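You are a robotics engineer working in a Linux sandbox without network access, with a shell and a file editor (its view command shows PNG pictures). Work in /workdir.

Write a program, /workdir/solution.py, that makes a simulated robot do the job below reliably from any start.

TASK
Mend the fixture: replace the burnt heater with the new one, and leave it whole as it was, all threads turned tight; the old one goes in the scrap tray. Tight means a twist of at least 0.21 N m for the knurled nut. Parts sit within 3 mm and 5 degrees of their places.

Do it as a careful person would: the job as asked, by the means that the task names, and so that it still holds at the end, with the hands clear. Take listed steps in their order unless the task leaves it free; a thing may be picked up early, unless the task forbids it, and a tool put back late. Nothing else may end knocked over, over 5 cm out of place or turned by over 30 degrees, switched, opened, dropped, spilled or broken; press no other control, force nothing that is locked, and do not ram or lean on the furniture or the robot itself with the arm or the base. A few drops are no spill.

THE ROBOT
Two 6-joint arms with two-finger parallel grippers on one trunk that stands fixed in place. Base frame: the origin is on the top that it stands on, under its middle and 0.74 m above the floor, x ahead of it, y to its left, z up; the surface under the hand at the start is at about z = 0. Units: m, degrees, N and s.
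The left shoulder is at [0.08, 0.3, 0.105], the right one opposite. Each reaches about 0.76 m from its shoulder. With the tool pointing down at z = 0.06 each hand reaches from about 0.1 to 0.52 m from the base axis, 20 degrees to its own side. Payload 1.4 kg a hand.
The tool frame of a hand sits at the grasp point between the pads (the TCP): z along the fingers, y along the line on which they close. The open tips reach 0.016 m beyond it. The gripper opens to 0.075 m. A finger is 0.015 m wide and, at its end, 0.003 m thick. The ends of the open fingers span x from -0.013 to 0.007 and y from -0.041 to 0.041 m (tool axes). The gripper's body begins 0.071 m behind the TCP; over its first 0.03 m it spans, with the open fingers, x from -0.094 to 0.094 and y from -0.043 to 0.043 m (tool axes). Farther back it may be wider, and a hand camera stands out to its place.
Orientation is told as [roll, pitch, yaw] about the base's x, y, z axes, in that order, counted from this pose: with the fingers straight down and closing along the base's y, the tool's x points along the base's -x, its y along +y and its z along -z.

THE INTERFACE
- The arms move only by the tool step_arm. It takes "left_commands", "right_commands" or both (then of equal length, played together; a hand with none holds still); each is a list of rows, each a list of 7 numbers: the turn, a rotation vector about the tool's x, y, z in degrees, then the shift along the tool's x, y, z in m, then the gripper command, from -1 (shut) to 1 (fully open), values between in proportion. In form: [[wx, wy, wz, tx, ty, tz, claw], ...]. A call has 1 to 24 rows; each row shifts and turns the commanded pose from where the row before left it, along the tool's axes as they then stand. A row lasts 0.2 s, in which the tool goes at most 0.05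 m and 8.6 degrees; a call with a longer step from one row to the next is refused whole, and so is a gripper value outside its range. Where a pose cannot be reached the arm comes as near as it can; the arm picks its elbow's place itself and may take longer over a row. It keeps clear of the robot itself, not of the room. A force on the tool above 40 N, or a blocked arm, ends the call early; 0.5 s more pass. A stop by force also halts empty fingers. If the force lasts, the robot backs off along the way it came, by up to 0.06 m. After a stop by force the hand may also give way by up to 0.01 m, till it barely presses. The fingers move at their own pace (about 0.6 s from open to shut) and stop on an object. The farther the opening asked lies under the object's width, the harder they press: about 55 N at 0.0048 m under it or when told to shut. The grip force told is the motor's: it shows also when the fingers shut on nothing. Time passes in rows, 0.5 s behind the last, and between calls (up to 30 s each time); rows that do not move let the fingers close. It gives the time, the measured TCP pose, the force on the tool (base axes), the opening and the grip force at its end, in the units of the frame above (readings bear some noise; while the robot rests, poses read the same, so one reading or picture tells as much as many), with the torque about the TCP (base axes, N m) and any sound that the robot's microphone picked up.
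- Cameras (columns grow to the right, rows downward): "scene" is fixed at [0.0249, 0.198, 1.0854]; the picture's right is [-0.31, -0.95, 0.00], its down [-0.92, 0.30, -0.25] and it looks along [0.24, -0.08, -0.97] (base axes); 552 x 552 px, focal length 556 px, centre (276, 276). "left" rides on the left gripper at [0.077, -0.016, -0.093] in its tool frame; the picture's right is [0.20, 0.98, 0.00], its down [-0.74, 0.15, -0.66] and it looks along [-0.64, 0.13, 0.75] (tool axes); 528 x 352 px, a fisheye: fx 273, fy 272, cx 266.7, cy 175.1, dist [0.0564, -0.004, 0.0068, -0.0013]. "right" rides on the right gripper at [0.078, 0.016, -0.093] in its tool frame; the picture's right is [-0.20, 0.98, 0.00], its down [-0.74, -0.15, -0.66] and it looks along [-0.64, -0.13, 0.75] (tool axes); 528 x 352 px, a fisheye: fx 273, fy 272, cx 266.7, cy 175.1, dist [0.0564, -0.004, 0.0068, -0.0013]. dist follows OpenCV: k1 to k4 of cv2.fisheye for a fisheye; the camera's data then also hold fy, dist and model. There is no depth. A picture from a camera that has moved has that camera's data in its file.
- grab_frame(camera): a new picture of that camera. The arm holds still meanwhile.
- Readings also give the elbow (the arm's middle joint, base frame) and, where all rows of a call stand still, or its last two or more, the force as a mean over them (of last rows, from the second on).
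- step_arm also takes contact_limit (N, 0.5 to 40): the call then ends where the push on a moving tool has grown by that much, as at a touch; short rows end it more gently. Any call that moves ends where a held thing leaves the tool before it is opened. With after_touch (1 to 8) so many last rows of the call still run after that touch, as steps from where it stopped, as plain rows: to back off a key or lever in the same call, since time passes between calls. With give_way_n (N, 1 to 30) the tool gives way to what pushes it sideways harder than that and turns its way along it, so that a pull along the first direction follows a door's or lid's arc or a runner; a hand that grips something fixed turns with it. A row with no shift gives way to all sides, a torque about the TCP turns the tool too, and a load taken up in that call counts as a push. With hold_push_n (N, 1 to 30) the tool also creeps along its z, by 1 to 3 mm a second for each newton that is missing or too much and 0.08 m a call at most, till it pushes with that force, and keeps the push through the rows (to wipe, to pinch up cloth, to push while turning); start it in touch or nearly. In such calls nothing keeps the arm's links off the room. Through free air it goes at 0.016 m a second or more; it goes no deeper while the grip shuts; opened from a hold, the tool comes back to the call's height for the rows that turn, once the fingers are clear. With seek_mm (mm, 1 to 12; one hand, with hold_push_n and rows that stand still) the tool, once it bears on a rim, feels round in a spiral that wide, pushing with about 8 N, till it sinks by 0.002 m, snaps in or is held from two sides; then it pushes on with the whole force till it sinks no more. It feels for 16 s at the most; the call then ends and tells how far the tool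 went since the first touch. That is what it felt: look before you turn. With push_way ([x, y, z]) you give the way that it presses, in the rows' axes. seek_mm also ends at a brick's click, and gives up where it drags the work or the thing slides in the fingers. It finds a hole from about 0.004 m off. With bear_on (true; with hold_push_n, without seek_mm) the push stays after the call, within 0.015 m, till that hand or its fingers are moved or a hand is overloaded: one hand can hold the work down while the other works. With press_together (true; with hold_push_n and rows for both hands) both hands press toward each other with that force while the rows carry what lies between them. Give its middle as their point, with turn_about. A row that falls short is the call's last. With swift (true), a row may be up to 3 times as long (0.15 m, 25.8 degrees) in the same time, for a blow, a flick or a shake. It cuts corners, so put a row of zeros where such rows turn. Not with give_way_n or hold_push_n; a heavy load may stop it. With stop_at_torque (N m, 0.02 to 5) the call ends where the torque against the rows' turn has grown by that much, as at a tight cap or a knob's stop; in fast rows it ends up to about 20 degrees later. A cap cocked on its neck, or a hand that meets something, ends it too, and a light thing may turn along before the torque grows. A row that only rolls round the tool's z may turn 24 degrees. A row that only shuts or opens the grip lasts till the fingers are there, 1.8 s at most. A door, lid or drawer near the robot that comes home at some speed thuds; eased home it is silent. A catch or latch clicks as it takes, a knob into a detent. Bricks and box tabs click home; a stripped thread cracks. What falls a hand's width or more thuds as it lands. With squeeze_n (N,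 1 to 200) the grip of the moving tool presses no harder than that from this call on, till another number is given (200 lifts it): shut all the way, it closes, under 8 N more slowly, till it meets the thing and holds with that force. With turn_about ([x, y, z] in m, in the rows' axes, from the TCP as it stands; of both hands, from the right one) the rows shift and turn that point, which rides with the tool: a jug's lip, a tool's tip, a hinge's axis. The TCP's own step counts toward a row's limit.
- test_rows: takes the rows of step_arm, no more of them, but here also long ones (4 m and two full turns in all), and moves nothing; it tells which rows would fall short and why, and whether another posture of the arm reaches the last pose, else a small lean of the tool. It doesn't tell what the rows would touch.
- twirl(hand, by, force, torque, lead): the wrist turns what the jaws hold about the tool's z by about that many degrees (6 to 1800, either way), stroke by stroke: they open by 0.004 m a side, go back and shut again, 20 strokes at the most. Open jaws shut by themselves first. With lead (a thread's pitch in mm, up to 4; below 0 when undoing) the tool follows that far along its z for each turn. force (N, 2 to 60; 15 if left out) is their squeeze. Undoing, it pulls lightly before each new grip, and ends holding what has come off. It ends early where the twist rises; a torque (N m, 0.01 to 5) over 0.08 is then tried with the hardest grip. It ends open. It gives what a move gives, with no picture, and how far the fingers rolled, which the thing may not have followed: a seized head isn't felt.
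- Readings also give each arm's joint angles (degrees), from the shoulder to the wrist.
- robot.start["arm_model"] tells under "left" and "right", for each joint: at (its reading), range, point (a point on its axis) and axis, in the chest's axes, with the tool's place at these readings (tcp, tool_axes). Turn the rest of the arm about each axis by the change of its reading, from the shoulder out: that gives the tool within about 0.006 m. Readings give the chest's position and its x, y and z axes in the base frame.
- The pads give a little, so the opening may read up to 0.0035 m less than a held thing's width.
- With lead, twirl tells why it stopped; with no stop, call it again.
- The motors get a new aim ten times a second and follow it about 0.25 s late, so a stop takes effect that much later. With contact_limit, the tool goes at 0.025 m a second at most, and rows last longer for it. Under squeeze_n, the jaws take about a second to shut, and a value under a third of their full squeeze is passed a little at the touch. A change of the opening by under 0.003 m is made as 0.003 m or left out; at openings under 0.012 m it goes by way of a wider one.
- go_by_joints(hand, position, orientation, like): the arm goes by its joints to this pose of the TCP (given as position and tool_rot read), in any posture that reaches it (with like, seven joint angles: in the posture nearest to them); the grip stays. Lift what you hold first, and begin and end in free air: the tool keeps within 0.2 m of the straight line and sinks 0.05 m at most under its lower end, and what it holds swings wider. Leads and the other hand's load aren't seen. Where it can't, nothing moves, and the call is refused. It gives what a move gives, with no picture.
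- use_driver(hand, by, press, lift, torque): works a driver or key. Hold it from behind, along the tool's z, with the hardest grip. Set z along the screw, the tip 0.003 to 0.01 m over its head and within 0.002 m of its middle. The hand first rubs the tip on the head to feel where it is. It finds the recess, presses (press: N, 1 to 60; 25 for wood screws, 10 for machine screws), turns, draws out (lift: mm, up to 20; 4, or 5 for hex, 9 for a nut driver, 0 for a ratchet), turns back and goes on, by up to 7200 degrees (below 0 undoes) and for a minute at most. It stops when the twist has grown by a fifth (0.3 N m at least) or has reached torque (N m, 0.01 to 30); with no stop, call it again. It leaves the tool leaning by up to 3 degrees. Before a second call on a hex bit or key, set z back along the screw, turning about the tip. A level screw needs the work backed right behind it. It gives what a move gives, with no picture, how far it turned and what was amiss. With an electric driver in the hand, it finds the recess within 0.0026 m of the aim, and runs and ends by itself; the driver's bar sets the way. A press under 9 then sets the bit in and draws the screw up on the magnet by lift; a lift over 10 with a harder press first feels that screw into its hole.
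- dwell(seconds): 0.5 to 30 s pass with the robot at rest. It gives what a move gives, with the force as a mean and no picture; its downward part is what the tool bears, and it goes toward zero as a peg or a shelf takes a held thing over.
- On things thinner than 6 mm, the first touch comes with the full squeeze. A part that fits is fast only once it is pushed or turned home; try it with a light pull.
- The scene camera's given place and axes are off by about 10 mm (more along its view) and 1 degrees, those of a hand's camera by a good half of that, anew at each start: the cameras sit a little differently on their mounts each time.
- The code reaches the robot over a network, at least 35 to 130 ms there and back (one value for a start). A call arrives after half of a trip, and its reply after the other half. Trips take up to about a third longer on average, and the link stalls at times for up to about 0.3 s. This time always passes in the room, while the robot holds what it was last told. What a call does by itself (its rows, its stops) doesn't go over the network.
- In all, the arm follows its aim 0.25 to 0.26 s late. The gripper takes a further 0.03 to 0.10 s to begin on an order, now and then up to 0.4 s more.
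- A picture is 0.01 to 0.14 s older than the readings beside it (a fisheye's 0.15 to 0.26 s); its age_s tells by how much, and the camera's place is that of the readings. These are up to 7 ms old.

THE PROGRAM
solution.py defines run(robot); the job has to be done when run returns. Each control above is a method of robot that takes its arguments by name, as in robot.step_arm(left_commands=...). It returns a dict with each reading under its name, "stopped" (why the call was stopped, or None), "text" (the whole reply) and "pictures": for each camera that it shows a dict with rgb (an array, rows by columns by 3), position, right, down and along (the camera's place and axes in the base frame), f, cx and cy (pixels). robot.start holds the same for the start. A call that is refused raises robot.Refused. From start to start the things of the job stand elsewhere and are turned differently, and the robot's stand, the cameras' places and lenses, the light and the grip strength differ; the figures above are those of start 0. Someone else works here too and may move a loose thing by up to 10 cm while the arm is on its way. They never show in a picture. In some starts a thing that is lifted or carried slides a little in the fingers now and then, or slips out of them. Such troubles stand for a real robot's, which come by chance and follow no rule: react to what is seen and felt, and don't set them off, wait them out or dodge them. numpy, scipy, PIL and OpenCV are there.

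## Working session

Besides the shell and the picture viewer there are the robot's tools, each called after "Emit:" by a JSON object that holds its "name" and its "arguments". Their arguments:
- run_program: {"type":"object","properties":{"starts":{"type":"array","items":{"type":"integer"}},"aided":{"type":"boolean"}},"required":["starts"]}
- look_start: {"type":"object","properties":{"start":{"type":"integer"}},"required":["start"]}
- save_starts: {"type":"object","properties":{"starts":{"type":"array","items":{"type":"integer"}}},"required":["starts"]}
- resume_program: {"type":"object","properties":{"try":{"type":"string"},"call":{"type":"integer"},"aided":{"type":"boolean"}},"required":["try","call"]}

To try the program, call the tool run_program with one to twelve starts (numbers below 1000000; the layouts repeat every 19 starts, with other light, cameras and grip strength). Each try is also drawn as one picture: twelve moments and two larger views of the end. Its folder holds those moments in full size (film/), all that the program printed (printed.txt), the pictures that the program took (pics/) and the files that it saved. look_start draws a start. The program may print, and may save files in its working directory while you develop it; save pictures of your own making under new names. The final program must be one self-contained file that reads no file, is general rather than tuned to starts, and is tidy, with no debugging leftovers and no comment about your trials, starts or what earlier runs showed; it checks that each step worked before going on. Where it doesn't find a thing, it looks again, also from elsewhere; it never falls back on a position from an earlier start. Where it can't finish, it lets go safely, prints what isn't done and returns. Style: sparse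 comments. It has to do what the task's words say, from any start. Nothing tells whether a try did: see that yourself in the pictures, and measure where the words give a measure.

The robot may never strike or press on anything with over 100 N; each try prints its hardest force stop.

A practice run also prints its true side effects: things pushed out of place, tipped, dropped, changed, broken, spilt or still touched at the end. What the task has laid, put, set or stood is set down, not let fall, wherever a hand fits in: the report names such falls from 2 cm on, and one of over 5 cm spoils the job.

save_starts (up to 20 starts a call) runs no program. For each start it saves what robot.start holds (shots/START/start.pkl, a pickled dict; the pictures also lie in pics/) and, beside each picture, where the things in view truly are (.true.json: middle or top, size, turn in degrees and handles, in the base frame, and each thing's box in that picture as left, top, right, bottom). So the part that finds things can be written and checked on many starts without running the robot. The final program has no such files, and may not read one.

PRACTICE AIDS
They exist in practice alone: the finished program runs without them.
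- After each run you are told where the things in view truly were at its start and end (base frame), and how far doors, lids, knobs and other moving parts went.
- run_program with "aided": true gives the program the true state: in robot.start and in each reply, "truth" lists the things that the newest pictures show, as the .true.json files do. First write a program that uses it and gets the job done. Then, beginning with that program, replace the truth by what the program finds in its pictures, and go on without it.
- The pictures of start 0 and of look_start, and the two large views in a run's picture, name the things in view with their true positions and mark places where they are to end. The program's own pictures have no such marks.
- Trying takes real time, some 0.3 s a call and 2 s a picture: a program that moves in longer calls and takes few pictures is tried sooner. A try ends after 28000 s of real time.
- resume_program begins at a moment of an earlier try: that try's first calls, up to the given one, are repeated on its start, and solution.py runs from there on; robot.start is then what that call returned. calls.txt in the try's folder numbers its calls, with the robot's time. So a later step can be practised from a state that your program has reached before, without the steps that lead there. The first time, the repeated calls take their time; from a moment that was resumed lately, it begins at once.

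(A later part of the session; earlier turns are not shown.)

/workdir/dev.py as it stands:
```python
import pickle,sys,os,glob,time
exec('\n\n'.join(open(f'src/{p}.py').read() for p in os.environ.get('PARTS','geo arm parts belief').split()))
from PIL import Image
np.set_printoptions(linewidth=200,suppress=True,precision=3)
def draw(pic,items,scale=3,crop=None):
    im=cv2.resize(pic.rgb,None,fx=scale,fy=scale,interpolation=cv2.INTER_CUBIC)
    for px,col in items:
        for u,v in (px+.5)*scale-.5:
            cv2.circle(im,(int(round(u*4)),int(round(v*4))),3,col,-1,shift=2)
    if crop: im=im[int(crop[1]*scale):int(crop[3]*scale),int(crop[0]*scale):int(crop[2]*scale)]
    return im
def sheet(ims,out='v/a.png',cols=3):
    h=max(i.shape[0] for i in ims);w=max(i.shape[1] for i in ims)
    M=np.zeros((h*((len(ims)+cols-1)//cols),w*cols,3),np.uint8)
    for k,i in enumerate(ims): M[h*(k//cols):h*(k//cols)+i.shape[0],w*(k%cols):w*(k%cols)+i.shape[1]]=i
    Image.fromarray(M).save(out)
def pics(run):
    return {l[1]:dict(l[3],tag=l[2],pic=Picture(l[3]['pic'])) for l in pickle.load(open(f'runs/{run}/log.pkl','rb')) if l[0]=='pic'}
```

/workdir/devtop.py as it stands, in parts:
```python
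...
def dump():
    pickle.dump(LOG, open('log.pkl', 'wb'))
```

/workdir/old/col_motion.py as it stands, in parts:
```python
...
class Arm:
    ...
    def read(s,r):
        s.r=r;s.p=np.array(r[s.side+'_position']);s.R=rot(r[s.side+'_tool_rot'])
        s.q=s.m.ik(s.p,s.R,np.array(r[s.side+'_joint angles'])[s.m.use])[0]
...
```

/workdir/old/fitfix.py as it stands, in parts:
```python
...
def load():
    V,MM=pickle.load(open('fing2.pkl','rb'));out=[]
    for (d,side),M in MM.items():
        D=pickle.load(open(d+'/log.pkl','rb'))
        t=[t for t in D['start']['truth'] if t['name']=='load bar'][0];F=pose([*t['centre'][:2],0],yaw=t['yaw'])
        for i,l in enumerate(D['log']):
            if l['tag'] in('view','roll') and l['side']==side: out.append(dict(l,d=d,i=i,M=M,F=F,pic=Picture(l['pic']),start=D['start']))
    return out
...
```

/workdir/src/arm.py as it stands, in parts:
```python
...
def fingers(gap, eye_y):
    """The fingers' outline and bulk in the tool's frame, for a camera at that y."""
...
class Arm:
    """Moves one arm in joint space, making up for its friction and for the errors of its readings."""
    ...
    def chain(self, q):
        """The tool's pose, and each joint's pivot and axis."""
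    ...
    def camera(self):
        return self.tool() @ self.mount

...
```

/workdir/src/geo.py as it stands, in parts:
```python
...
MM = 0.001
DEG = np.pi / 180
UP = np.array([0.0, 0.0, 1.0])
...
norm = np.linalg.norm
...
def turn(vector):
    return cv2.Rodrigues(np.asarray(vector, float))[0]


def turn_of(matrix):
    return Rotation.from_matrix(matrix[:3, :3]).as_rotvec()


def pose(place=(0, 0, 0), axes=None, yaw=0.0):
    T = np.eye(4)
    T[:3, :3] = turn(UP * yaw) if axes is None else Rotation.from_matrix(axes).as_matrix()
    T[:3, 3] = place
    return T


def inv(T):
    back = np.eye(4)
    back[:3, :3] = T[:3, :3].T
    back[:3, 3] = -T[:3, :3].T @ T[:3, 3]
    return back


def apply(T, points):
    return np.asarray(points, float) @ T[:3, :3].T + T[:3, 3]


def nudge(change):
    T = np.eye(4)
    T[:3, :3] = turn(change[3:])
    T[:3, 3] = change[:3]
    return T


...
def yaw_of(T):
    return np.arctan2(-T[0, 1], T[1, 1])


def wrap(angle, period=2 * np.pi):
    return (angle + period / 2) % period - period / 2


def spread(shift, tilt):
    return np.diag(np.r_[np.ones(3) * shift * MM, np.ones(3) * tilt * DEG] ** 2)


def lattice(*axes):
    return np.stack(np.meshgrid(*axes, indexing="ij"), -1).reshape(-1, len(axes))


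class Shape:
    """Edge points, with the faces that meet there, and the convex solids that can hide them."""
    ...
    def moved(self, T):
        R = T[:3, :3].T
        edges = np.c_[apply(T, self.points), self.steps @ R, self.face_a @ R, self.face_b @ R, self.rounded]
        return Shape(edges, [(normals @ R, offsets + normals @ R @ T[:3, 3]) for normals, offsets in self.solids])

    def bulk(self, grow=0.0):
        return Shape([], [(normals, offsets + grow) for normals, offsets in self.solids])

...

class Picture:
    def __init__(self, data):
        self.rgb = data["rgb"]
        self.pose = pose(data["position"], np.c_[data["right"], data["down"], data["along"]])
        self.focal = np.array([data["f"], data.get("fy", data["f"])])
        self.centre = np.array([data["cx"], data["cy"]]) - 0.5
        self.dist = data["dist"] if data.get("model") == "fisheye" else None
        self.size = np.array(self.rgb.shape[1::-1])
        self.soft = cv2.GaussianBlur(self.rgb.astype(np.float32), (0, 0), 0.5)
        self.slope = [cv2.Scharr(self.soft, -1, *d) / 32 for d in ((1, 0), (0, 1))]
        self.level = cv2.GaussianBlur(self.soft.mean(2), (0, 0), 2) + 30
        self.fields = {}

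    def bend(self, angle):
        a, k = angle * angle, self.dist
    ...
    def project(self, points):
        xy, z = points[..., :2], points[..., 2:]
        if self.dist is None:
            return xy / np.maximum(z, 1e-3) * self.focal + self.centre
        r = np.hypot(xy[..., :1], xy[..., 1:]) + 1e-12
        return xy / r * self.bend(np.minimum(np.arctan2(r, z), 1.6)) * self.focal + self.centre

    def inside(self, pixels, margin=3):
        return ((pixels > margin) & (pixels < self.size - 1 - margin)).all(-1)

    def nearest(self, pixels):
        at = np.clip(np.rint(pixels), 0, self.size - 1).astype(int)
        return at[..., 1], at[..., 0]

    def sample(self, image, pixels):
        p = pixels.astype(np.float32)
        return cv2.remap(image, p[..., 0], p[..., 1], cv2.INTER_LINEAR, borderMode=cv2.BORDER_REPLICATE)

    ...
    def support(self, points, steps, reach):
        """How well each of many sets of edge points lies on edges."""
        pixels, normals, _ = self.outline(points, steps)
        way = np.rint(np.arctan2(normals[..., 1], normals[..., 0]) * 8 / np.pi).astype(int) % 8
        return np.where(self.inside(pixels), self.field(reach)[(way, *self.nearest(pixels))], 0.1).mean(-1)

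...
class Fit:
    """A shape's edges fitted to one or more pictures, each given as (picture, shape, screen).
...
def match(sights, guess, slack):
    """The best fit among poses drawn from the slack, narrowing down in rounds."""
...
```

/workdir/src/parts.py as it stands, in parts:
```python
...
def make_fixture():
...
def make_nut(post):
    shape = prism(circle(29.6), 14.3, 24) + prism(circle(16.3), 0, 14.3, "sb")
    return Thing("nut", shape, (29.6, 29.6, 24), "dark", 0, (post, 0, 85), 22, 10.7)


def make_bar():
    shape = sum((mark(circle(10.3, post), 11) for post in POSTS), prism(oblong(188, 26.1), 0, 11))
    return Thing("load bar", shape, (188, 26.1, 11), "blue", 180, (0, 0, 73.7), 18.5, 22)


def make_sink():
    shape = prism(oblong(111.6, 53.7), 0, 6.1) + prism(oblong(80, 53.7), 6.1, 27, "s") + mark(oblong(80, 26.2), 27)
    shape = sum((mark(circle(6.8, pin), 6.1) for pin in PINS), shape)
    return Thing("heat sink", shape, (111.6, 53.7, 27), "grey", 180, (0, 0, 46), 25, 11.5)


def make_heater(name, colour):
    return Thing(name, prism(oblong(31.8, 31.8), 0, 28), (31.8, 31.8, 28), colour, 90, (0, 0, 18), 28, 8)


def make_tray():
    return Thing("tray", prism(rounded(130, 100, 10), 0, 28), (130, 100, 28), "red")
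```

```bash
cd /workdir && python3 - <<'E'
s=open('src/geo.py').read()
s=s.replace('''        self.fields = {}

    def bend''','''        self.fields, self.colours = {}, colours(self.soft)

    def bend''')
s=s.replace('''class Picture:
''','''def colours(rgb):
    """Masks of the colours that matter, judged against the green of the table."""
    light = np.log(cv2.GaussianBlur(rgb, (0, 0), 0.6) + 8)
    red, blue, level = light[..., 0] - light[..., 1], light[..., 2] - light[..., 1], light.mean(2)
    green = (red < -0.1) & (blue < -0.03) & (level > 3.2)
    r, b, usual = (np.median(x[green]) if green.mean() > 0.02 else other for x, other in ((red, -0.28), (blue, -0.24), (level, 4.5)))
    table = (red < 0.4 * r) & (blue < 0.3 * b) & (level > usual - 1.1)
    return {
        "table": table,
        "blue": (blue > b + 0.35) & (red < -0.15),
        "red": red > 0.55,
        "copper": (red > 0.04) & (red < 0.9) & (level > usual - 0.9),
        "dark": ~table & (level < usual - 0.15),
        "grey": ~table & (red < 0.4) & (blue < 0.25),
    }


class Picture:
''')
s=s.replace('''    def sample(self, image''','''    def shows(self, colour, points):
        pixels = self.project(points)
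        return self.colours[colour][self.nearest(pixels)] & self.inside(pixels, 0)

    def sample(self, image''')
open('src/geo.py','w').write(s)
E
cat > src/find.py <<'E'
# Finding things


def likeness(picture, thing, fit):
    """How far a fit looks like the thing standing on the table, from 0 to 1."""
    face = picture.shows(thing.colour, apply(fit.view, thing.face)).mean()
    body = np.zeros(picture.size[::-1], np.uint8)
    pixels = picture.project(apply(fit.view, thing.shape.points))
    cv2.fillConvexPoly(body, cv2.convexHull(np.rint(pixels).astype(np.int32)), 1)
    near, far = (cv2.dilate(body, np.ones((n, n), np.uint8)) for n in (5, 11))
    table = picture.colours["table"][far > near].mean() if (far > near).any() else 0
    return fit.found * min(1, face / 0.7) * min(1, 0.2 + table / 0.6) * min(1, fit.length / 12)


def search(picture, camera, thing, shape, screen, region):
    """The best (likeness, pose, fit) for a thing anywhere in a region, given by two corners."""
    back = inv(camera)
    spots = lattice(*(np.arange(low, high, 4 * MM) for low, high in zip(*region)), [0])
    spots = spots[picture.shows(thing.colour, apply(back, spots + UP * thing.face[0, 2]))]
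    rim = np.flatnonzero(shape.face_a[:, 2] > 0.9)
    rim = rim[shape.points[rim, 2] > 0.7 * thing.face[0, 2]]
    rim = rim[:: max(1, len(rim) // 40)]
    scores, places = [np.zeros(0)], [np.zeros((0, 4))]
    for yaw in np.arange(0, thing.period + 0.001, min(30 * DEG, 0.012 / thing.size[0])):
        R = turn(UP * yaw).T
        share = picture.shows(thing.colour, apply(back, spots[:, None] + thing.face @ R)).mean(1)
        likely = spots[share > 0.45]
        points = apply(back, likely[:, None] + shape.points[rim] @ R)
        scores.append(picture.support(points, shape.steps[rim] @ R @ camera[:3, :3], 3 if picture.dist is None else 9) + 0.3 * share[share > 0.45])
        places.append(np.c_[likely, np.full(len(likely), yaw)])
    scores, places = np.concatenate(scores), np.concatenate(places)
    tilt = 1.2 if picture.dist is None else 3
    slack = np.diag(np.square([4 * MM, 4 * MM, 3 * MM, tilt * DEG, tilt * DEG, min(8 * DEG, 0.007 / thing.size[0])]))
    best = (0, None, None)
    for _ in range(10):
        if not len(scores):
            break
        place = places[scores.argmax()]
        fit = match([(picture, shape, screen)], back @ pose(place[:3], yaw=place[3]), slack)
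        found = camera @ fit.view
        best = max(best, (likeness(picture, thing, fit), pose([*found[:2, 3], 0], yaw=yaw_of(found)), fit), key=lambda x: x[0])
        others = norm(places[:, :3] - place[:3], axis=1) > 0.6 * thing.size[1]
        scores, places = scores[others], places[others]
    return best
E
sed -i "s/'geo arm parts belief'/'geo arm parts belief find'/" dev.py
cat > tfind.py <<'E'
from dev import *
import json
fx=make_fixture();parts=[make_nut(-80),make_nut(80),make_bar(),make_sink()]
whole=sum((p.shape.moved(p.seat) for p in parts),fx.shape)
new=make_heater('new heater','copper');tray=make_tray()
TR={}
for s in range(59):
    for f in sorted(glob.glob(f'shots/{s}/pics/*.true.json')):
        for t in json.load(open(f))['things']: TR.setdefault(s%19,{})[t['name']]=t
cam=sys.argv[1]
for s in (range(59) if len(sys.argv)<3 else map(int,sys.argv[2:])):
    st=pickle.load(open(f'shots/{s}/start.pkl','rb'));pic=Picture(st['pictures'][cam]);row=[];t0=time.time()
    seen={t['name'] for t in json.load(open(f'shots/{s}/pics/000_{cam}.true.json'))['things']}
    for th,sh,n in((fx,whole,'load bar'),(tray,tray.shape,'scrap tray'),(new,new.shape,'new heater')):
        like,P,fit=search(pic,pic.pose,th,sh,Shape(),((0,-.7),(.55,.7)));t=TR[s%19][n]
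        if P is None: row.append('%-36s'%('none'+('' if n in seen else ' (hidden)')));continue
        d=norm(P[:2,3]-t['centre'][:2])/MM
        row.append('%.2f f%.2f n%3d d%3d y%3d %-13s'%(like,fit.found,fit.length,d,wrap(yaw_of(P)-t['yaw']*DEG,th.period)/DEG,('WRONG' if d>45 else '')+('' if n in seen else ' hidden')))
    print('%2d'%s,' | '.join(row),'%.1fs'%(time.time()-t0))
E
python3 tfind.py scene
```

```text
 0 0.70 f0.70 n283 d 16 y  0               | 0.69 f0.69 n 84 d 17 y -1               | 0.59 f0.59 n 27 d 17 y  0               1.0s
 1 0.70 f0.70 n328 d 14 y  0               | 0.67 f0.67 n 90 d 12 y  0               | 0.75 f0.75 n 31 d 13 y -2               1.3s
 2 0.68 f0.68 n353 d 14 y  0               | 0.86 f0.86 n106 d 14 y  0               | 0.75 f0.75 n 34 d 17 y  0               1.3s
 3 0.64 f0.64 n349 d 13 y  0               | 0.86 f0.86 n126 d  9 y  0               | 0.69 f0.69 n 38 d 11 y -2               1.9s
 4 0.58 f0.58 n308 d 12 y  0               | 0.46 f0.46 n114 d 14 y  0               | 0.57 f0.57 n 33 d 12 y -1               1.5s
 5 0.67 f0.67 n303 d  2 y -1               | 0.65 f0.65 n 83 d  6 y  0               | 0.75 f0.75 n 29 d  6 y  0               0.9s
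 6 0.77 f0.77 n392 d  9 y  0               | 0.85 f0.85 n114 d 13 y  0               | 0.78 f0.78 n 38 d  8 y -1               1.4s
 7 0.68 f0.68 n307 d 10 y  0               | 0.84 f0.84 n 91 d 12 y  0               | 0.67 f0.67 n 29 d 10 y  4               1.3s
 8 0.60 f0.60 n306 d 37 y  1               | 0.30 f0.33 n 75 d 51 y-86 WRONG         | 0.45 f0.45 n 25 d 36 y  0               0.9s
 9 0.70 f0.70 n368 d  7 y  0               | 0.79 f0.79 n105 d  8 y  0               | 0.70 f0.70 n 34 d  7 y  0               1.4s
10 0.78 f0.78 n387 d 42 y  0               | 0.85 f0.85 n109 d 43 y  0               | 0.73 f0.73 n 35 d 42 y -1               1.4s
11 0.71 f0.71 n265 d 10 y  0               | 0.70 f0.70 n 77 d  9 y  0               | 0.69 f0.69 n 24 d  8 y -1               0.9s
12 0.71 f0.71 n284 d  4 y  0               | 0.75 f0.75 n 80 d  3 y  0               | 0.86 f0.86 n 25 d  2 y -1               0.9s
13 0.66 f0.66 n386 d 17 y  0               | 0.84 f0.84 n141 d 24 y  1               | 0.70 f0.70 n 45 d 21 y  0               1.8s
14 0.66 f0.66 n318 d 12 y  0               | 0.65 f0.65 n 82 d  8 y  0               | 0.56 f0.56 n 29 d 13 y -1               1.4s
15 0.62 f0.62 n306 d 10 y  0               | 0.87 f0.87 n 89 d  7 y  0               | 0.73 f0.73 n 29 d  7 y  0               1.2s
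16 0.55 f0.55 n281 d 25 y  0               | 0.50 f0.50 n 76 d 32 y  0               | 0.50 f0.50 n 26 d 28 y  3               1.1s
17 0.64 f0.64 n286 d  5 y  0               | 0.80 f0.80 n113 d  6 y  0               | 0.73 f0.73 n 39 d  4 y  0               1.2s
18 0.66 f0.66 n350 d  6 y  0               | 0.76 f0.76 n 92 d  6 y  0               | 0.65 f0.65 n 33 d  7 y  0               1.7s
19 0.68 f0.68 n290 d 19 y  0               | 0.75 f0.75 n 87 d 21 y  0               | 0.59 f0.59 n 27 d 20 y  0               1.1s
20 0.56 f0.56 n262 d 13 y  0               | 0.04 f0.09 n 96 d 43 y 39               | 0.69 f0.69 n 30 d 14 y  0               0.9s
21 0.68 f0.68 n363 d 17 y  0               | 0.79 f0.79 n102 d 16 y  0               | 0.79 f0.79 n 26 d 16 y  1               1.5s
22 0.65 f0.65 n308 d 14 y  0               | 0.82 f0.82 n137 d  4 y  0               | 0.27 f0.27 n 42 d 41 y  1               1.6s
23 0.64 f0.64 n281 d 32 y -1               | 0.40 f0.40 n 99 d 29 y  0               | 0.61 f0.61 n 30 d 32 y -1               1.1s
24 0.66 f0.66 n356 d 37 y  0               | 0.79 f0.79 n100 d 33 y  0               | 0.78 f0.78 n 33 d 35 y  0               1.3s
25 0.80 f0.80 n406 d 12 y  0               | 0.81 f0.81 n117 d 12 y -1               | 0.74 f0.74 n 39 d 11 y  0               1.5s
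26 0.67 f0.67 n336 d 26 y  0               | 0.74 f0.74 n143 d 22 y  0               | 0.76 f0.76 n 45 d 22 y  2               2.4s
27 0.62 f0.62 n339 d 11 y  0               | 0.58 f0.58 n 94 d 17 y -1               | 0.50 f0.50 n 30 d 18 y  0               1.6s
28 0.73 f0.73 n375 d 29 y  0               | 0.54 f0.54 n125 d 23 y  0               | 0.70 f0.70 n 39 d 25 y  0               1.8s
29 0.72 f0.72 n378 d  9 y  0               | 0.53 f0.53 n112 d  6 y  0               | 0.60 f0.60 n 36 d  7 y -2               1.4s
30 0.65 f0.65 n269 d 17 y  0               | 0.58 f0.58 n 78 d 20 y  1               | 0.59 f0.59 n 25 d 17 y  0               1.2s
31 0.70 f0.70 n284 d 17 y  0               | 0.70 f0.70 n 82 d 16 y  0               | 0.82 f0.82 n 28 d 17 y -1               1.2s
32 0.49 f0.49 n302 d 38 y  1               | 0.05 f0.26 n 64 d111 y 35 WRONG         | 0.32 f0.38 n 27 d 43 y 14               2.5s
33 0.71 f0.71 n313 d 35 y  0               | 0.81 f0.81 n 91 d 31 y  0               | 0.65 f0.65 n 28 d 33 y  0               1.2s
34 0.71 f0.71 n330 d  7 y  0               | 0.57 f0.57 n 97 d  7 y  2               | 0.75 f0.75 n 26 d  5 y  1               1.4s
35 0.62 f0.62 n292 d 21 y  0               | 0.79 f0.79 n102 d 19 y  0               | 0.65 f0.65 n 35 d 19 y -1               1.2s
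36 0.48 f0.48 n218 d 12 y  0               | 0.80 f0.80 n 71 d 15 y  1               | 0.63 f0.63 n 27 d 10 y  1               1.0s
37 0.66 f0.66 n342 d 11 y  0               | 0.50 f0.50 n100 d 17 y  0               | 0.77 f0.77 n 31 d 14 y  1               1.3s
38 0.58 f0.58 n329 d  6 y  0               | 0.79 f0.79 n100 d  7 y  0               | 0.63 f0.63 n 40 d  7 y  0               1.8s
39 0.63 f0.63 n316 d 11 y  0               | 0.78 f0.78 n 87 d 11 y  0               | 0.80 f0.80 n 30 d 10 y -1               1.3s
40 0.69 f0.69 n367 d 16 y  1               | 0.86 f0.86 n121 d  8 y  1               | 0.68 f0.68 n 37 d 14 y  1               1.3s
41 0.59 f0.59 n308 d 15 y  0               | 0.77 f0.77 n136 d  9 y  1               | 0.27 f0.27 n 35 d188 y  6 WRONG         2.2s
42 0.68 f0.68 n275 d 11 y  0               | 0.68 f0.68 n 78 d 11 y  1               | 0.66 f0.66 n 25 d 12 y  0               1.2s
43 0.74 f0.74 n389 d 12 y  0               | 0.86 f0.86 n111 d 14 y  0               | 0.76 f0.76 n 35 d 11 y  0               1.6s
44 0.72 f0.72 n392 d  5 y  0               | 0.77 f0.77 n111 d  7 y  0               | 0.63 f0.63 n 36 d  5 y  0               1.6s
45 0.70 f0.70 n362 d 18 y  0               | 0.65 f0.65 n 95 d 20 y  0               | 0.72 f0.72 n 34 d 17 y  0               1.4s
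46 0.64 f0.64 n328 d 11 y  0               | 0.43 f0.43 n 92 d 10 y  0               | 0.37 f0.38 n 33 d377 y 23 WRONG         1.5s
47 0.65 f0.65 n303 d  8 y  0               | 0.69 f0.69 n 82 d 11 y  0               | 0.58 f0.58 n 28 d  9 y  0               1.1s
48 0.79 f0.79 n369 d 10 y  0               | 0.77 f0.77 n110 d 12 y  0               | 0.71 f0.71 n 37 d 11 y  0               1.5s
49 0.69 f0.69 n344 d 19 y  0               | 0.77 f0.77 n 87 d 16 y  0               | 0.60 f0.60 n 32 d 17 y  2               1.4s
50 0.75 f0.75 n371 d 18 y  0               | 0.83 f0.83 n104 d 23 y  0               | 0.82 f0.82 n 38 d 18 y -1               1.5s
51 0.59 f0.59 n274 d 28 y  0               | 0.69 f0.69 n 96 d 31 y  1               | 0.14 f0.14 n 43 d304 y-37 WRONG         1.6s
52 0.62 f0.62 n319 d  9 y  0               | 0.83 f0.83 n 98 d  8 y  0               | 0.74 f0.74 n 29 d 10 y  0               1.3s
53 0.72 f0.72 n348 d 10 y  0               | 0.72 f0.72 n 99 d 12 y  0               | 0.63 f0.63 n 33 d 12 y  0               1.7s
54 0.66 f0.66 n327 d 19 y  0               | 0.82 f0.82 n128 d 18 y  0               | 0.78 f0.78 n 42 d 16 y  0               1.3s
55 0.58 f0.58 n290 d 28 y  0               | 0.13 f0.23 n 61 d 81 y 41 WRONG         | 0.46 f0.46 n 27 d 43 y -4               1.1s
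56 0.67 f0.67 n302 d 18 y  0               | 0.49 f0.49 n 88 d 13 y 87               | 0.78 f0.78 n 28 d 15 y  1               1.3s
57 0.70 f0.70 n281 d 27 y  0               | 0.82 f0.82 n 88 d 26 y  0               | 0.60 f0.60 n 28 d 25 y  0               1.4s
58 0.69 f0.69 n341 d 13 y  0               | 0.78 f0.78 n 92 d 11 y  0               | 0.80 f0.80 n 32 d 12 y  0               1.6s
```

```bash
cd /workdir && (python3 tfind.py left > v/l.txt & python3 tfind.py right > v/r.txt; wait); paste -d'\n' v/l.txt v/r.txt | awk '{print}' | sed 's/  */ /g' | cut -c1-130 | head -80
```

```text
 0 0.64 f0.64 n285 d 8 y -1 | none | 0.50 f0.50 n 74 d428 y 24 WRONG 1.2s
 0 none | none | 0.32 f0.41 n 41 d305 y 27 WRONG 0.7s
 1 0.42 f0.69 n191 d 6 y 1 | none | 0.48 f0.48 n 70 d249 y 8 WRONG 1.1s
 1 none | none | 0.31 f0.40 n 44 d437 y 12 WRONG 0.7s
 2 0.03 f0.11 n675 d195 y -7 WRONG | none | 0.32 f0.54 n 34 d226 y-11 WRONG 1.3s
 2 none | 0.40 f0.84 n 74 d 12 y 4 | 0.17 f0.38 n 45 d423 y -2 WRONG 1.0s
 3 0.03 f0.11 n390 d519 y 80 WRONG | none | 0.11 f0.12 n 49 d486 y 7 WRONG 0.8s
 3 0.67 f0.67 n377 d 8 y 2 | 0.26 f0.68 n 91 d 22 y 2 | 0.46 f0.46 n 69 d 14 y 1 1.9s
 4 0.63 f0.63 n298 d 10 y 1 | none | 0.47 f0.47 n 73 d188 y 3 WRONG 1.2s
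 4 none | none | 0.20 f0.21 n 54 d460 y -3 WRONG 0.7s
 5 0.06 f0.12 n668 d245 y-24 WRONG | none | 0.10 f0.11 n 51 d302 y-20 WRONG 1.0s
 5 none | 0.62 f0.72 n101 d 25 y 1 | 0.35 f0.50 n 49 d536 y-23 WRONG 0.9s
 6 0.06 f0.09 n314 d507 y-44 WRONG | none | 0.30 f0.30 n 69 d215 y-43 WRONG 1.0s
 6 none | 0.72 f0.72 n107 d 20 y 6 | 0.23 f0.23 n 51 d448 y-44 WRONG 1.1s
 7 0.13 f0.18 n428 d 28 y 1 | none | 0.18 f0.29 n 55 d355 y-12 WRONG 1.3s
 7 none | 0.36 f0.76 n 68 d 14 y 1 | 0.22 f0.23 n 57 d520 y-30 WRONG 1.0s
 8 none | none | 0.12 f0.19 n 52 d648 y 30 WRONG 0.9s
 8 0.59 f0.59 n316 d 3 y 0 | none | 0.33 f0.33 n 60 d 11 y 0 1.1s
 9 0.08 f0.12 n694 d253 y -6 WRONG | none | 0.42 f0.49 n 23 d161 y 0 WRONG 1.1s
 9 none | 0.79 f0.83 n 86 d 6 y 0 | 0.22 f0.23 n 56 d476 y 12 WRONG 1.2s
10 0.06 f0.14 n436 d166 y 6 WRONG | none | 0.30 f0.30 n 71 d298 y -4 WRONG 1.0s
10 none | 0.51 f0.67 n 77 d 25 y 88 | 0.29 f0.35 n 49 d372 y -3 WRONG 0.9s
11 0.67 f0.67 n259 d 7 y -1 | none | 0.11 f0.19 n 54 d263 y-44 WRONG 1.3s
11 none | none | 0.20 f0.20 n 52 d360 y-38 WRONG 0.7s
12 none | none | 0.30 f0.30 n 67 d344 y 0 WRONG 0.8s
12 none | 0.81 f0.81 n139 d 11 y 2 | 0.43 f0.43 n 49 d509 y 2 WRONG 1.2s
13 0.04 f0.06 n463 d544 y 86 WRONG | none | 0.23 f0.23 n 51 d596 y-28 WRONG 0.9s
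13 0.55 f0.55 n701 d 11 y 1 | 0.61 f0.61 n134 d 13 y 1 | 0.60 f0.60 n 69 d 9 y 1 2.3s
14 0.60 f0.60 n326 d 7 y 2 | none | 0.44 f0.44 n 73 d273 y-19 WRONG 1.0s
14 none | none | 0.28 f0.44 n 49 d334 y-27 WRONG 0.7s
15 none | none | 0.11 f0.29 n 59 d568 y-44 WRONG 0.8s
15 none | 0.21 f0.31 n105 d 31 y 1 | 0.38 f0.44 n 50 d427 y -3 WRONG 0.9s
16 0.08 f0.16 n411 d530 y 82 WRONG | none | 0.12 f0.12 n 53 d617 y 43 WRONG 0.8s
16 0.66 f0.66 n398 d 5 y -2 | 0.66 f0.66 n136 d 11 y 0 | 0.17 f0.17 n 40 d263 y 28 WRONG 1.7s
17 none | none | 0.13 f0.13 n 48 d685 y-43 WRONG 0.6s
17 0.50 f0.70 n224 d 9 y -1 | 0.87 f0.87 n 73 d 16 y -1 | 0.38 f0.45 n 47 d408 y-36 WRONG 1.8s
18 none | none | 0.24 f0.24 n 58 d700 y-30 WRONG 1.0s
18 none | 0.82 f0.82 n207 d 8 y 0 | 0.67 f0.67 n 65 d 10 y 0 1.2s
19 0.65 f0.65 n279 d 10 y -1 | none | 0.25 f0.25 n 61 d404 y 19 WRONG 1.2s
19 none | none | 0.22 f0.30 n 50 d306 y 23 WRONG 0.7s
20 0.43 f0.70 n193 d 1 y 1 | none | 0.35 f0.35 n 55 d422 y-34 WRONG 1.1s
20 none | none | 0.28 f0.38 n 43 d442 y 11 WRONG 0.7s
21 0.04 f0.12 n282 d442 y-36 WRONG | none | 0.07 f0.41 n 46 d416 y-16 WRONG 1.2s
21 none | 0.21 f0.22 n105 d 26 y 4 | 0.20 f0.20 n 46 d402 y -5 WRONG 0.8s
22 0.03 f0.10 n392 d532 y 82 WRONG | none | 0.11 f0.12 n 47 d510 y 8 WRONG 0.6s
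22 0.72 f0.72 n416 d 13 y 2 | 0.77 f0.77 n 93 d 27 y 1 | 0.47 f0.61 n 40 d 54 y 5 WRONG 1.7s
23 0.71 f0.71 n237 d 5 y 1 | none | 0.11 f0.21 n 45 d292 y-31 WRONG 1.4s
23 none | none | 0.27 f0.34 n 42 d451 y 6 WRONG 0.7s
24 none | none | 0.06 f0.44 n 44 d404 y-31 WRONG 0.7s
24 none | 0.74 f0.74 n108 d 8 y 2 | 0.29 f0.29 n 51 d528 y-24 WRONG 1.0s
25 0.07 f0.10 n303 d524 y-42 WRONG | none | 0.12 f0.31 n 72 d193 y-41 WRONG 1.0s
25 none | 0.72 f0.72 n113 d 15 y 7 | 0.27 f0.28 n 40 d496 y 33 WRONG 1.1s
26 0.15 f0.25 n431 d 30 y 2 | none | 0.23 f0.43 n 56 d297 y-20 WRONG 1.3s
26 none | 0.40 f0.83 n 71 d 15 y 0 | 0.29 f0.47 n 46 d464 y-30 WRONG 1.0s
27 0.08 f0.09 n400 d494 y-86 WRONG | none | 0.22 f0.22 n 67 d603 y 29 WRONG 1.1s
27 0.66 f0.72 n252 d 3 y 0 | none | 0.63 f0.63 n 59 d 3 y 0 1.0s
28 0.05 f0.12 n371 d448 y-38 WRONG | none | 0.23 f0.26 n 65 d300 y 2 WRONG 1.2s
28 none | 0.73 f0.77 n 91 d 13 y -3 | 0.22 f0.26 n 56 d542 y-15 WRONG 1.1s
29 0.04 f0.14 n461 d164 y 6 WRONG | none | 0.04 f0.17 n 53 d545 y-20 WRONG 0.7s
29 none | 0.48 f0.63 n 83 d 26 y 86 | 0.24 f0.31 n 50 d362 y -1 WRONG 1.0s
30 0.20 f0.49 n208 d 9 y 0 | none | 0.47 f0.47 n 73 d270 y-33 WRONG 1.1s
30 none | none | 0.27 f0.45 n 40 d359 y-28 WRONG 0.7s
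31 none | none | 0.28 f0.28 n 68 d340 y 0 WRONG 0.9s
31 none | 0.91 f0.91 n121 d 19 y 3 | 0.46 f0.48 n 40 d505 y -1 WRONG 1.2s
32 0.03 f0.06 n456 d548 y 89 WRONG | none | 0.29 f0.38 n 50 d500 y-23 WRONG 1.0s
32 0.66 f0.66 n659 d 14 y 1 | 0.69 f0.69 n127 d 19 y 0 | 0.63 f0.63 n 64 d 17 y 0 1.8s
33 0.40 f0.40 n388 d 19 y 2 | none | 0.06 f0.36 n 49 d280 y 36 WRONG 1.2s
33 none | none | 0.25 f0.26 n 49 d395 y 38 WRONG 0.7s
34 none | none | 0.29 f0.29 n 69 d346 y 0 WRONG 1.0s
34 none | 0.20 f0.31 n100 d 27 y 1 | 0.36 f0.36 n 35 d202 y -1 WRONG 0.9s
35 0.05 f0.11 n348 d535 y 81 WRONG | none | 0.17 f0.17 n 43 d553 y -5 WRONG 0.9s
35 0.61 f0.61 n413 d 4 y -3 | 0.61 f0.61 n131 d 16 y -3 | 0.37 f0.43 n 47 d307 y 43 WRONG 1.7s
36 none | none | 0.10 f0.12 n 49 d684 y-41 WRONG 0.4s
36 0.65 f0.65 n266 d 7 y -1 | 0.80 f0.80 n 78 d 16 y -1 | 0.30 f0.35 n 65 d193 y 42 WRONG 1.7s
37 none | none | 0.22 f0.24 n 58 d695 y-28 WRONG 1.0s
37 none | 0.76 f0.76 n193 d 10 y 1 | 0.63 f0.63 n 63 d 9 y 0 1.1s
38 0.28 f0.55 n219 d 13 y -2 | none | 0.24 f0.39 n 59 d409 y 16 WRONG 1.3s
38 none | none | 0.29 f0.38 n 42 d299 y 29 WRONG 0.7s
39 0.70 f0.70 n214 d 5 y 1 | none | 0.22 f0.38 n 44 d358 y 0 WRONG 1.1s
39 none | none | 0.26 f0.43 n 41 d490 y 6 WRONG 0.7s
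```

```bash
cd /workdir && cat > fit4.py <<'E'
from dev import *
from scipy.optimize import least_squares
L=pickle.load(open('runs/009_start0/log.pkl','rb'))
P=pics('009_start0')
st=pickle.load(open('shots/0/start.pkl','rb'))
class R: start=st
a=Arm(R,'left')
fx=make_fixture();parts=dict(n0=make_nut(-80),n1=make_nut(80),bar=make_bar(),sink=make_sink(),old=make_heater('old','dark'))
D=[]
for k,l in P.items():
    if l['tag']=='again': continue
    s=l['seated'];keys=[]
    if s.count('nut')==2: keys+=['n0','n1']
    elif s.count('nut')==1: keys+=['n1']
    if l['tag']=='stroke': keys=keys[1:]
    keys+=[b for n,b in(('bar','bar'),('heat sink','sink'),('old','old')) if n in s]
    sh=sum((parts[x].shape.moved(parts[x].seat) for x in keys),fx.shape)
    scr=fingers(l['gap'],l['mount'][1,3]).bulk(.001)
    for n,h in l['held']: scr+=parts[{'nut':'n0','bar':'bar','heat sink':'sink','old':'old'}[n]].shape.bulk(.002).moved(h)
    f=Fit([(l['pic'],sh,scr.moved(inv(l['mount'])))],l['view'],spread(5,2),l['view'],(4,3,2,2))
    if f.length>100: D.append(dict(k=k,tag=l['tag'],q=l['q'],view=f.view,info=f.info,found=f.found,held=[n for n,h in l['held']],fx=l['fx'],mount=l['mount']))
pickle.dump(D,open('D.pkl','wb'))
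print(len(D),np.mean([d['found'] for d in D]))
E
python3 fit4.py; cat > fit5.py <<'E'
from dev import *
from scipy.optimize import least_squares
st=pickle.load(open('shots/0/start.pkl','rb'))
class R: start=st
a=Arm(R,'left');D=[d for d in pickle.load(open('D.pkl','rb')) if not set(d['held'])&{'bar','heat sink','old'}]
F=pose([.35,.15,0],yaw=D[0]['fx'] is None or yaw_of(D[0]['fx']))
def lever(q):
    T,p,ax=a.chain(q);w=p[4]
    return np.cross(w-p,[0,0,-1.])*ax@np.ones(3)
def model(x,d,names):
    g=dict(zip(names,np.split(x,len(names))));q=d['q'];e=g['off'].copy()
    if 'gain' in g: e=e+g['gain']*(q-a.zero)
    if 'flex' in g: e=e+g['flex']*lever(q)/.3
    if 'sin' in g: e=e+g['sin']*np.sin(q)+g['cos']*np.cos(q)
    T=a.chain(q+e)[0]
    if 'mount' in g: T=T@nudge(g['mount']*[.1,.1,.1,1,1,1])
    if 'base' in g: T=nudge(g['base']*[.1,.1,.1,1,1,1])@T
    return T
def run(names,show=False):
    def res(x,raw=False):
        r=[]
        for d in D:
            T=model(x,d,names);seen=F@inv(d['view'])@inv(d['mount'])
            e=np.r_[(seen[:3,3]-T[:3,3])/MM,turn_of(seen@inv(T))/DEG]
            r.append(e if raw else e/[.7,.7,.7,.2,.2,.2])
        return np.array(r) if raw else np.r_[np.concatenate(r),x/(3*DEG)]
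    s=least_squares(res,np.zeros(6*len(names)),loss='soft_l1');r=res(s.x,True)
    print(names,'rms',np.sqrt((r**2).mean(0)).round(2))
    for n,v in zip(names,np.split(s.x,len(names))): print('    ',n,(v*([100,100,100,1/DEG,1/DEG,1/DEG] if n in('mount','base') else 1/DEG)).round(2))
    if show:
        for d,e in zip(D,r): print(d['k'],d['tag'],e.round(1),(d['q']/DEG).round(0))
run(['off'])
for n in (['mount'],['gain'],['flex'],['base'],['mount','flex'],['mount','base'],['mount','gain'],['mount','gain','flex']): run(['off']+n)
run(['off','mount','gain','flex','base'],True)
E
python3 fit5.py
```

```text
66 0.7149518215414657
['off'] rms [2.56 1.56 1.89 0.6  0.48 0.11]
     off [-1.18  0.23  0.09  0.8  -2.24  0.55]
['off', 'mount'] rms [2.24 1.24 1.89 0.56 0.48 0.1 ]
     off [-1.3   0.36 -0.56  1.32 -2.06  0.42]
     mount [-0.24 -1.9   2.1   0.25 -0.03  0.03]
['off', 'gain'] rms [2.56 1.26 1.8  0.58 0.37 0.1 ]
     off [-1.18  0.25  0.21  0.7  -1.65  0.49]
     gain [ -0.12   0.52  -0.25  -1.34 -12.38   0.02]
['off', 'flex'] rms [2.37 1.35 1.75 0.58 0.36 0.11]
     off [-1.19 -0.9  -5.47 -4.72 -2.25  0.53]
     flex [ 0.    0.88  5.82 39.67  0.    0.15]
['off', 'base'] rms [0.8  0.58 0.59 0.18 0.21 0.1 ]
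     off [-1.71  1.21  1.02  0.27 -3.49  1.15]
     base [ 2.98  8.63 -3.55  0.53 -1.92 -1.17]
['off', 'mount', 'flex'] rms [2.07 1.11 1.77 0.54 0.36 0.1 ]
     off [-1.3  -0.7  -4.62 -2.96 -2.08  0.41]
     mount [-0.36 -1.77  2.45  0.23 -0.06  0.02]
     flex [ 0.    0.83  4.21 31.23  0.    0.1 ]
['off', 'mount', 'base'] rms [0.39 0.36 0.59 0.17 0.2  0.1 ]
     off [-1.79  1.28  0.29  0.88 -3.43  0.63]
     mount [-0.53 -1.29  1.7   0.08  0.01 -0.3 ]
     base [ 2.9   8.07 -4.43  0.52 -1.89 -1.03]
['off', 'mount', 'gain'] rms [2.01 1.16 1.9  0.55 0.39 0.1 ]
     off [-1.27  0.24 -0.14  1.05 -1.91  0.41]
     mount [-0.39 -1.79  1.51  0.24 -0.03  0.02]
     gain [-0.07  0.06 -0.61 -0.85 -3.56  0.01]
['off', 'mount', 'gain', 'flex'] rms [1.85 1.07 1.86 0.53 0.35 0.1 ]
     off [-1.27 -1.3  -4.11 -2.74 -1.89  0.4 ]
     mount [-0.43 -1.72  2.18  0.2  -0.04  0.02]
     gain [-0.08 -0.76 -0.45 -0.68 -4.45  0.01]
     flex [-0.    1.19  3.89 28.83  0.   -0.01]
['off', 'mount', 'gain', 'flex', 'base'] rms [0.39 0.36 0.58 0.16 0.19 0.1 ]
     off [-1.75  0.49  0.19  0.76 -3.43  0.65]
     mount [-0.57 -1.26  2.31  0.07  0.   -0.32]
     gain [-0.04 -0.24  0.05 -0.33  1.07  0.02]
     flex [ 0.    0.64 -0.26  3.43 -0.    0.01]
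     base [ 2.9   7.94 -5.03  0.45 -1.88 -1.05]
12 first [ 0.1  0.4  0.2  0.1 -0.3 -0.1] [25. 18. 77. 86. 90. 25.]
15 second [-0.2  0.1 -0.4  0.2  0.1  0.1] [ 32.  21.  73.  85.  93. -29.]
17 third [-0.3 -0.3 -0.1  0.1 -0.  -0.1] [25. 21. 73. 84. 92. 23.]
19 over [-0.2  0.1  0.1  0.  -0.   0. ] [16. 15. 81. 83. 93. -6.]
21 near [-0.3  0.2  0.4  0.  -0.1 -0.1] [16. 15. 87. 77. 92. -6.]
32 at [-0.2  0.3 -0.2  0.  -0.1 -0. ] [16. 14. 93. 72. 92. -6.]
34 stroke [-0.3  0.1  0.1 -0.1 -0.  -0. ] [  23.    2.  106.   70.   92. -107.]
53 stroke [-0.7 -0.1  0.1 -0.1 -0.1 -0. ] [  23.    3.  105.   71.   92. -107.]
72 stroke [-0.2 -0.5  0.1 -0.1 -0.2 -0. ] [  23.    3.  105.   72.   92. -107.]
91 stroke [-0.6 -0.3  0.2 -0.  -0.1 -0. ] [  23.    3.  104.   72.   92. -107.]
95 off [ 0.3  0.6  0.3 -0.1  0.   0.2] [  7.   2. 102.  75.  92. 107.]
97 lifted [ 0.5  0.1  1.2  0.2 -0.   0.1] [  7.   3.  94.  82.  92. 107.]
99 carried [-0.3  0.3 -1.2  0.1 -0.2 -0. ] [-12.  -2.  99.  82.  94. -14.]
108 parked [ 0.6 -0.3 -0.3  0.1  0.1 -0.2] [-12.  -0. 122.  58.  93. -14.]
110 parked [ 1.   0.3 -1.2  0.1  0.  -0.2] [-12.  -2. 115.  67.  93. -14.]
112 parked [ 0.   0.2 -0.7  0.  -0.3 -0.1] [-12.  -2.  99.  82.  93. -14.]
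114 over [-0.2 -0.6  0.3 -0.1 -0.1 -0. ] [38. 30. 59. 86. 93. 16.]
116 near [ 0.   0.1  0.3 -0.1 -0.1  0.1] [37. 33. 61. 85. 92. 16.]
125 at [ 0.3 -0.1 -0.4 -0.1 -0.1  0. ] [38. 32. 68. 80. 92. 16.]
127 stroke [ 0.3 -0.2  0.3 -0.2  0.4  0.2] [  46.   18.   87.   73.   93. -109.]
146 stroke [ 0.1 -0.5  0.4 -0.2  0.4  0. ] [  46.   18.   86.   74.   92. -109.]
165 stroke [ 0.  -0.3  0.3 -0.   0.4  0. ] [  46.   18.   85.   75.   92. -110.]
184 stroke [ 0.5 -0.4  0.3 -0.   0.4  0.1] [  46.   18.   85.   75.   92. -110.]
188 off [ 0.  -1.  -0.   0.1  0.   0. ] [ 33.  18.  83.  78.  91. 108.]
190 lifted [ 0.1 -0.5  0.9 -0.  -0.   0. ] [ 34.  19.  74.  86.  91. 108.]
192 carried [ 0.1  0.6 -1.2  0.2  0.1 -0. ] [-26.   3.  93.  83.  94. -28.]
204 parked [-0.  -0.1 -1.4  0.  -0.1  0.1] [-26.   4. 109.  67.  93. -28.]
206 parked [ 0.6  0.2 -1.3  0.1 -0.1 -0.1] [-26.   4.  94.  83.  93. -28.]
208 bare [-0.8 -0.6  0.7 -0.2 -0.1  0. ] [26. 21. 73. 85. 92. 24.]
210 over [-0.8 -0.   0.3  0.4  0.1  0.1] [ 35.  17.  77.  84.  94. -57.]
213 near [-0.5 -0.1  0.1  0.4 -0.   0.1] [ 35.  17.  86.  76.  92. -57.]
223 at [-0.6 -0.2 -0.4  0.2  0.1  0.1] [ 35.  17.  92.  69.  92. -57.]
256 bare [ 0.2  0.1  0.4 -0.   0.2 -0. ] [26. 22. 72. 85. 93. 24.]
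258 over [ 0.7  0.1 -0.   0.3  0.5 -0.1] [ 35.  18.  77.  85.  92. -57.]
261 near [0.5 0.5 0.4 0.2 0.5 0. ] [ 35.  17.  91.  70.  92. -57.]
271 at [ 0.1  0.4 -0.2 -0.   0.4 -0. ] [ 35.  17.  97.  64.  91. -57.]
298 parked [ 0.1 -0.6 -0.8 -0.2 -0.   0.2] [ 42.  -7. 126.  59.  92. -50.]
300 parked [ 0.1 -0.5 -0.7 -0.   0.1  0.1] [ 43.  -8. 119.  68.  92. -50.]
302 parked [ 0.6  0.1 -0.  -0.2  0.  -0.1] [ 42.  -8. 103.  83.  92. -50.]
304 bare [ 0.1  0.5  0.6  0.2 -0.1 -0. ] [25. 22. 71. 86. 92. 24.]
306 over [-0.6  0.3  0.2  0.3 -0.1  0.1] [ 35.  17.  78.  84.  92. -57.]
309 near [-0.1  0.3  0.6  0.1 -0.   0.1] [ 35.  18.  96.  65.  92. -57.]
319 at [-0.5  0.5 -0.6  0.2  0.1  0. ] [ 35.  19. 100.  59.  92. -56.]
347 parked [ 0.3 -0.  -1.   0.3  0.1 -0.3] [ 68.  28.  75.  74.  92. -24.]
349 parked [ 0.1  0.  -0.3  0.3  0.2 -0.1] [ 68.  27.  60.  87.  92. -23.]
353 empty [ 0.3 -0.2  0.1 -0.   0.1 -0. ] [25. 21. 71. 85. 92. 24.]
357 empty [-0.3  0.3  0.1  0.3  0.  -0. ] [ 35.  18.  78.  83.  92. -57.]
361 empty [-0.1  0.   0.1 -0.   0.1 -0.1] [27. 14. 87. 77. 92. 26.]
365 empty [-0.1  0.4 -0.4  0.   0.1 -0. ] [ 20.  16.  83.  79.  92. -12.]
369 empty [-0.   0.   0.6 -0.  -0.1 -0. ] [33. 28. 67. 84. 93. 32.]
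373 empty [ 0.3 -0.2  0.5  0.   0.1 -0.1] [31.  6. 97. 75. 92. 29.]
```

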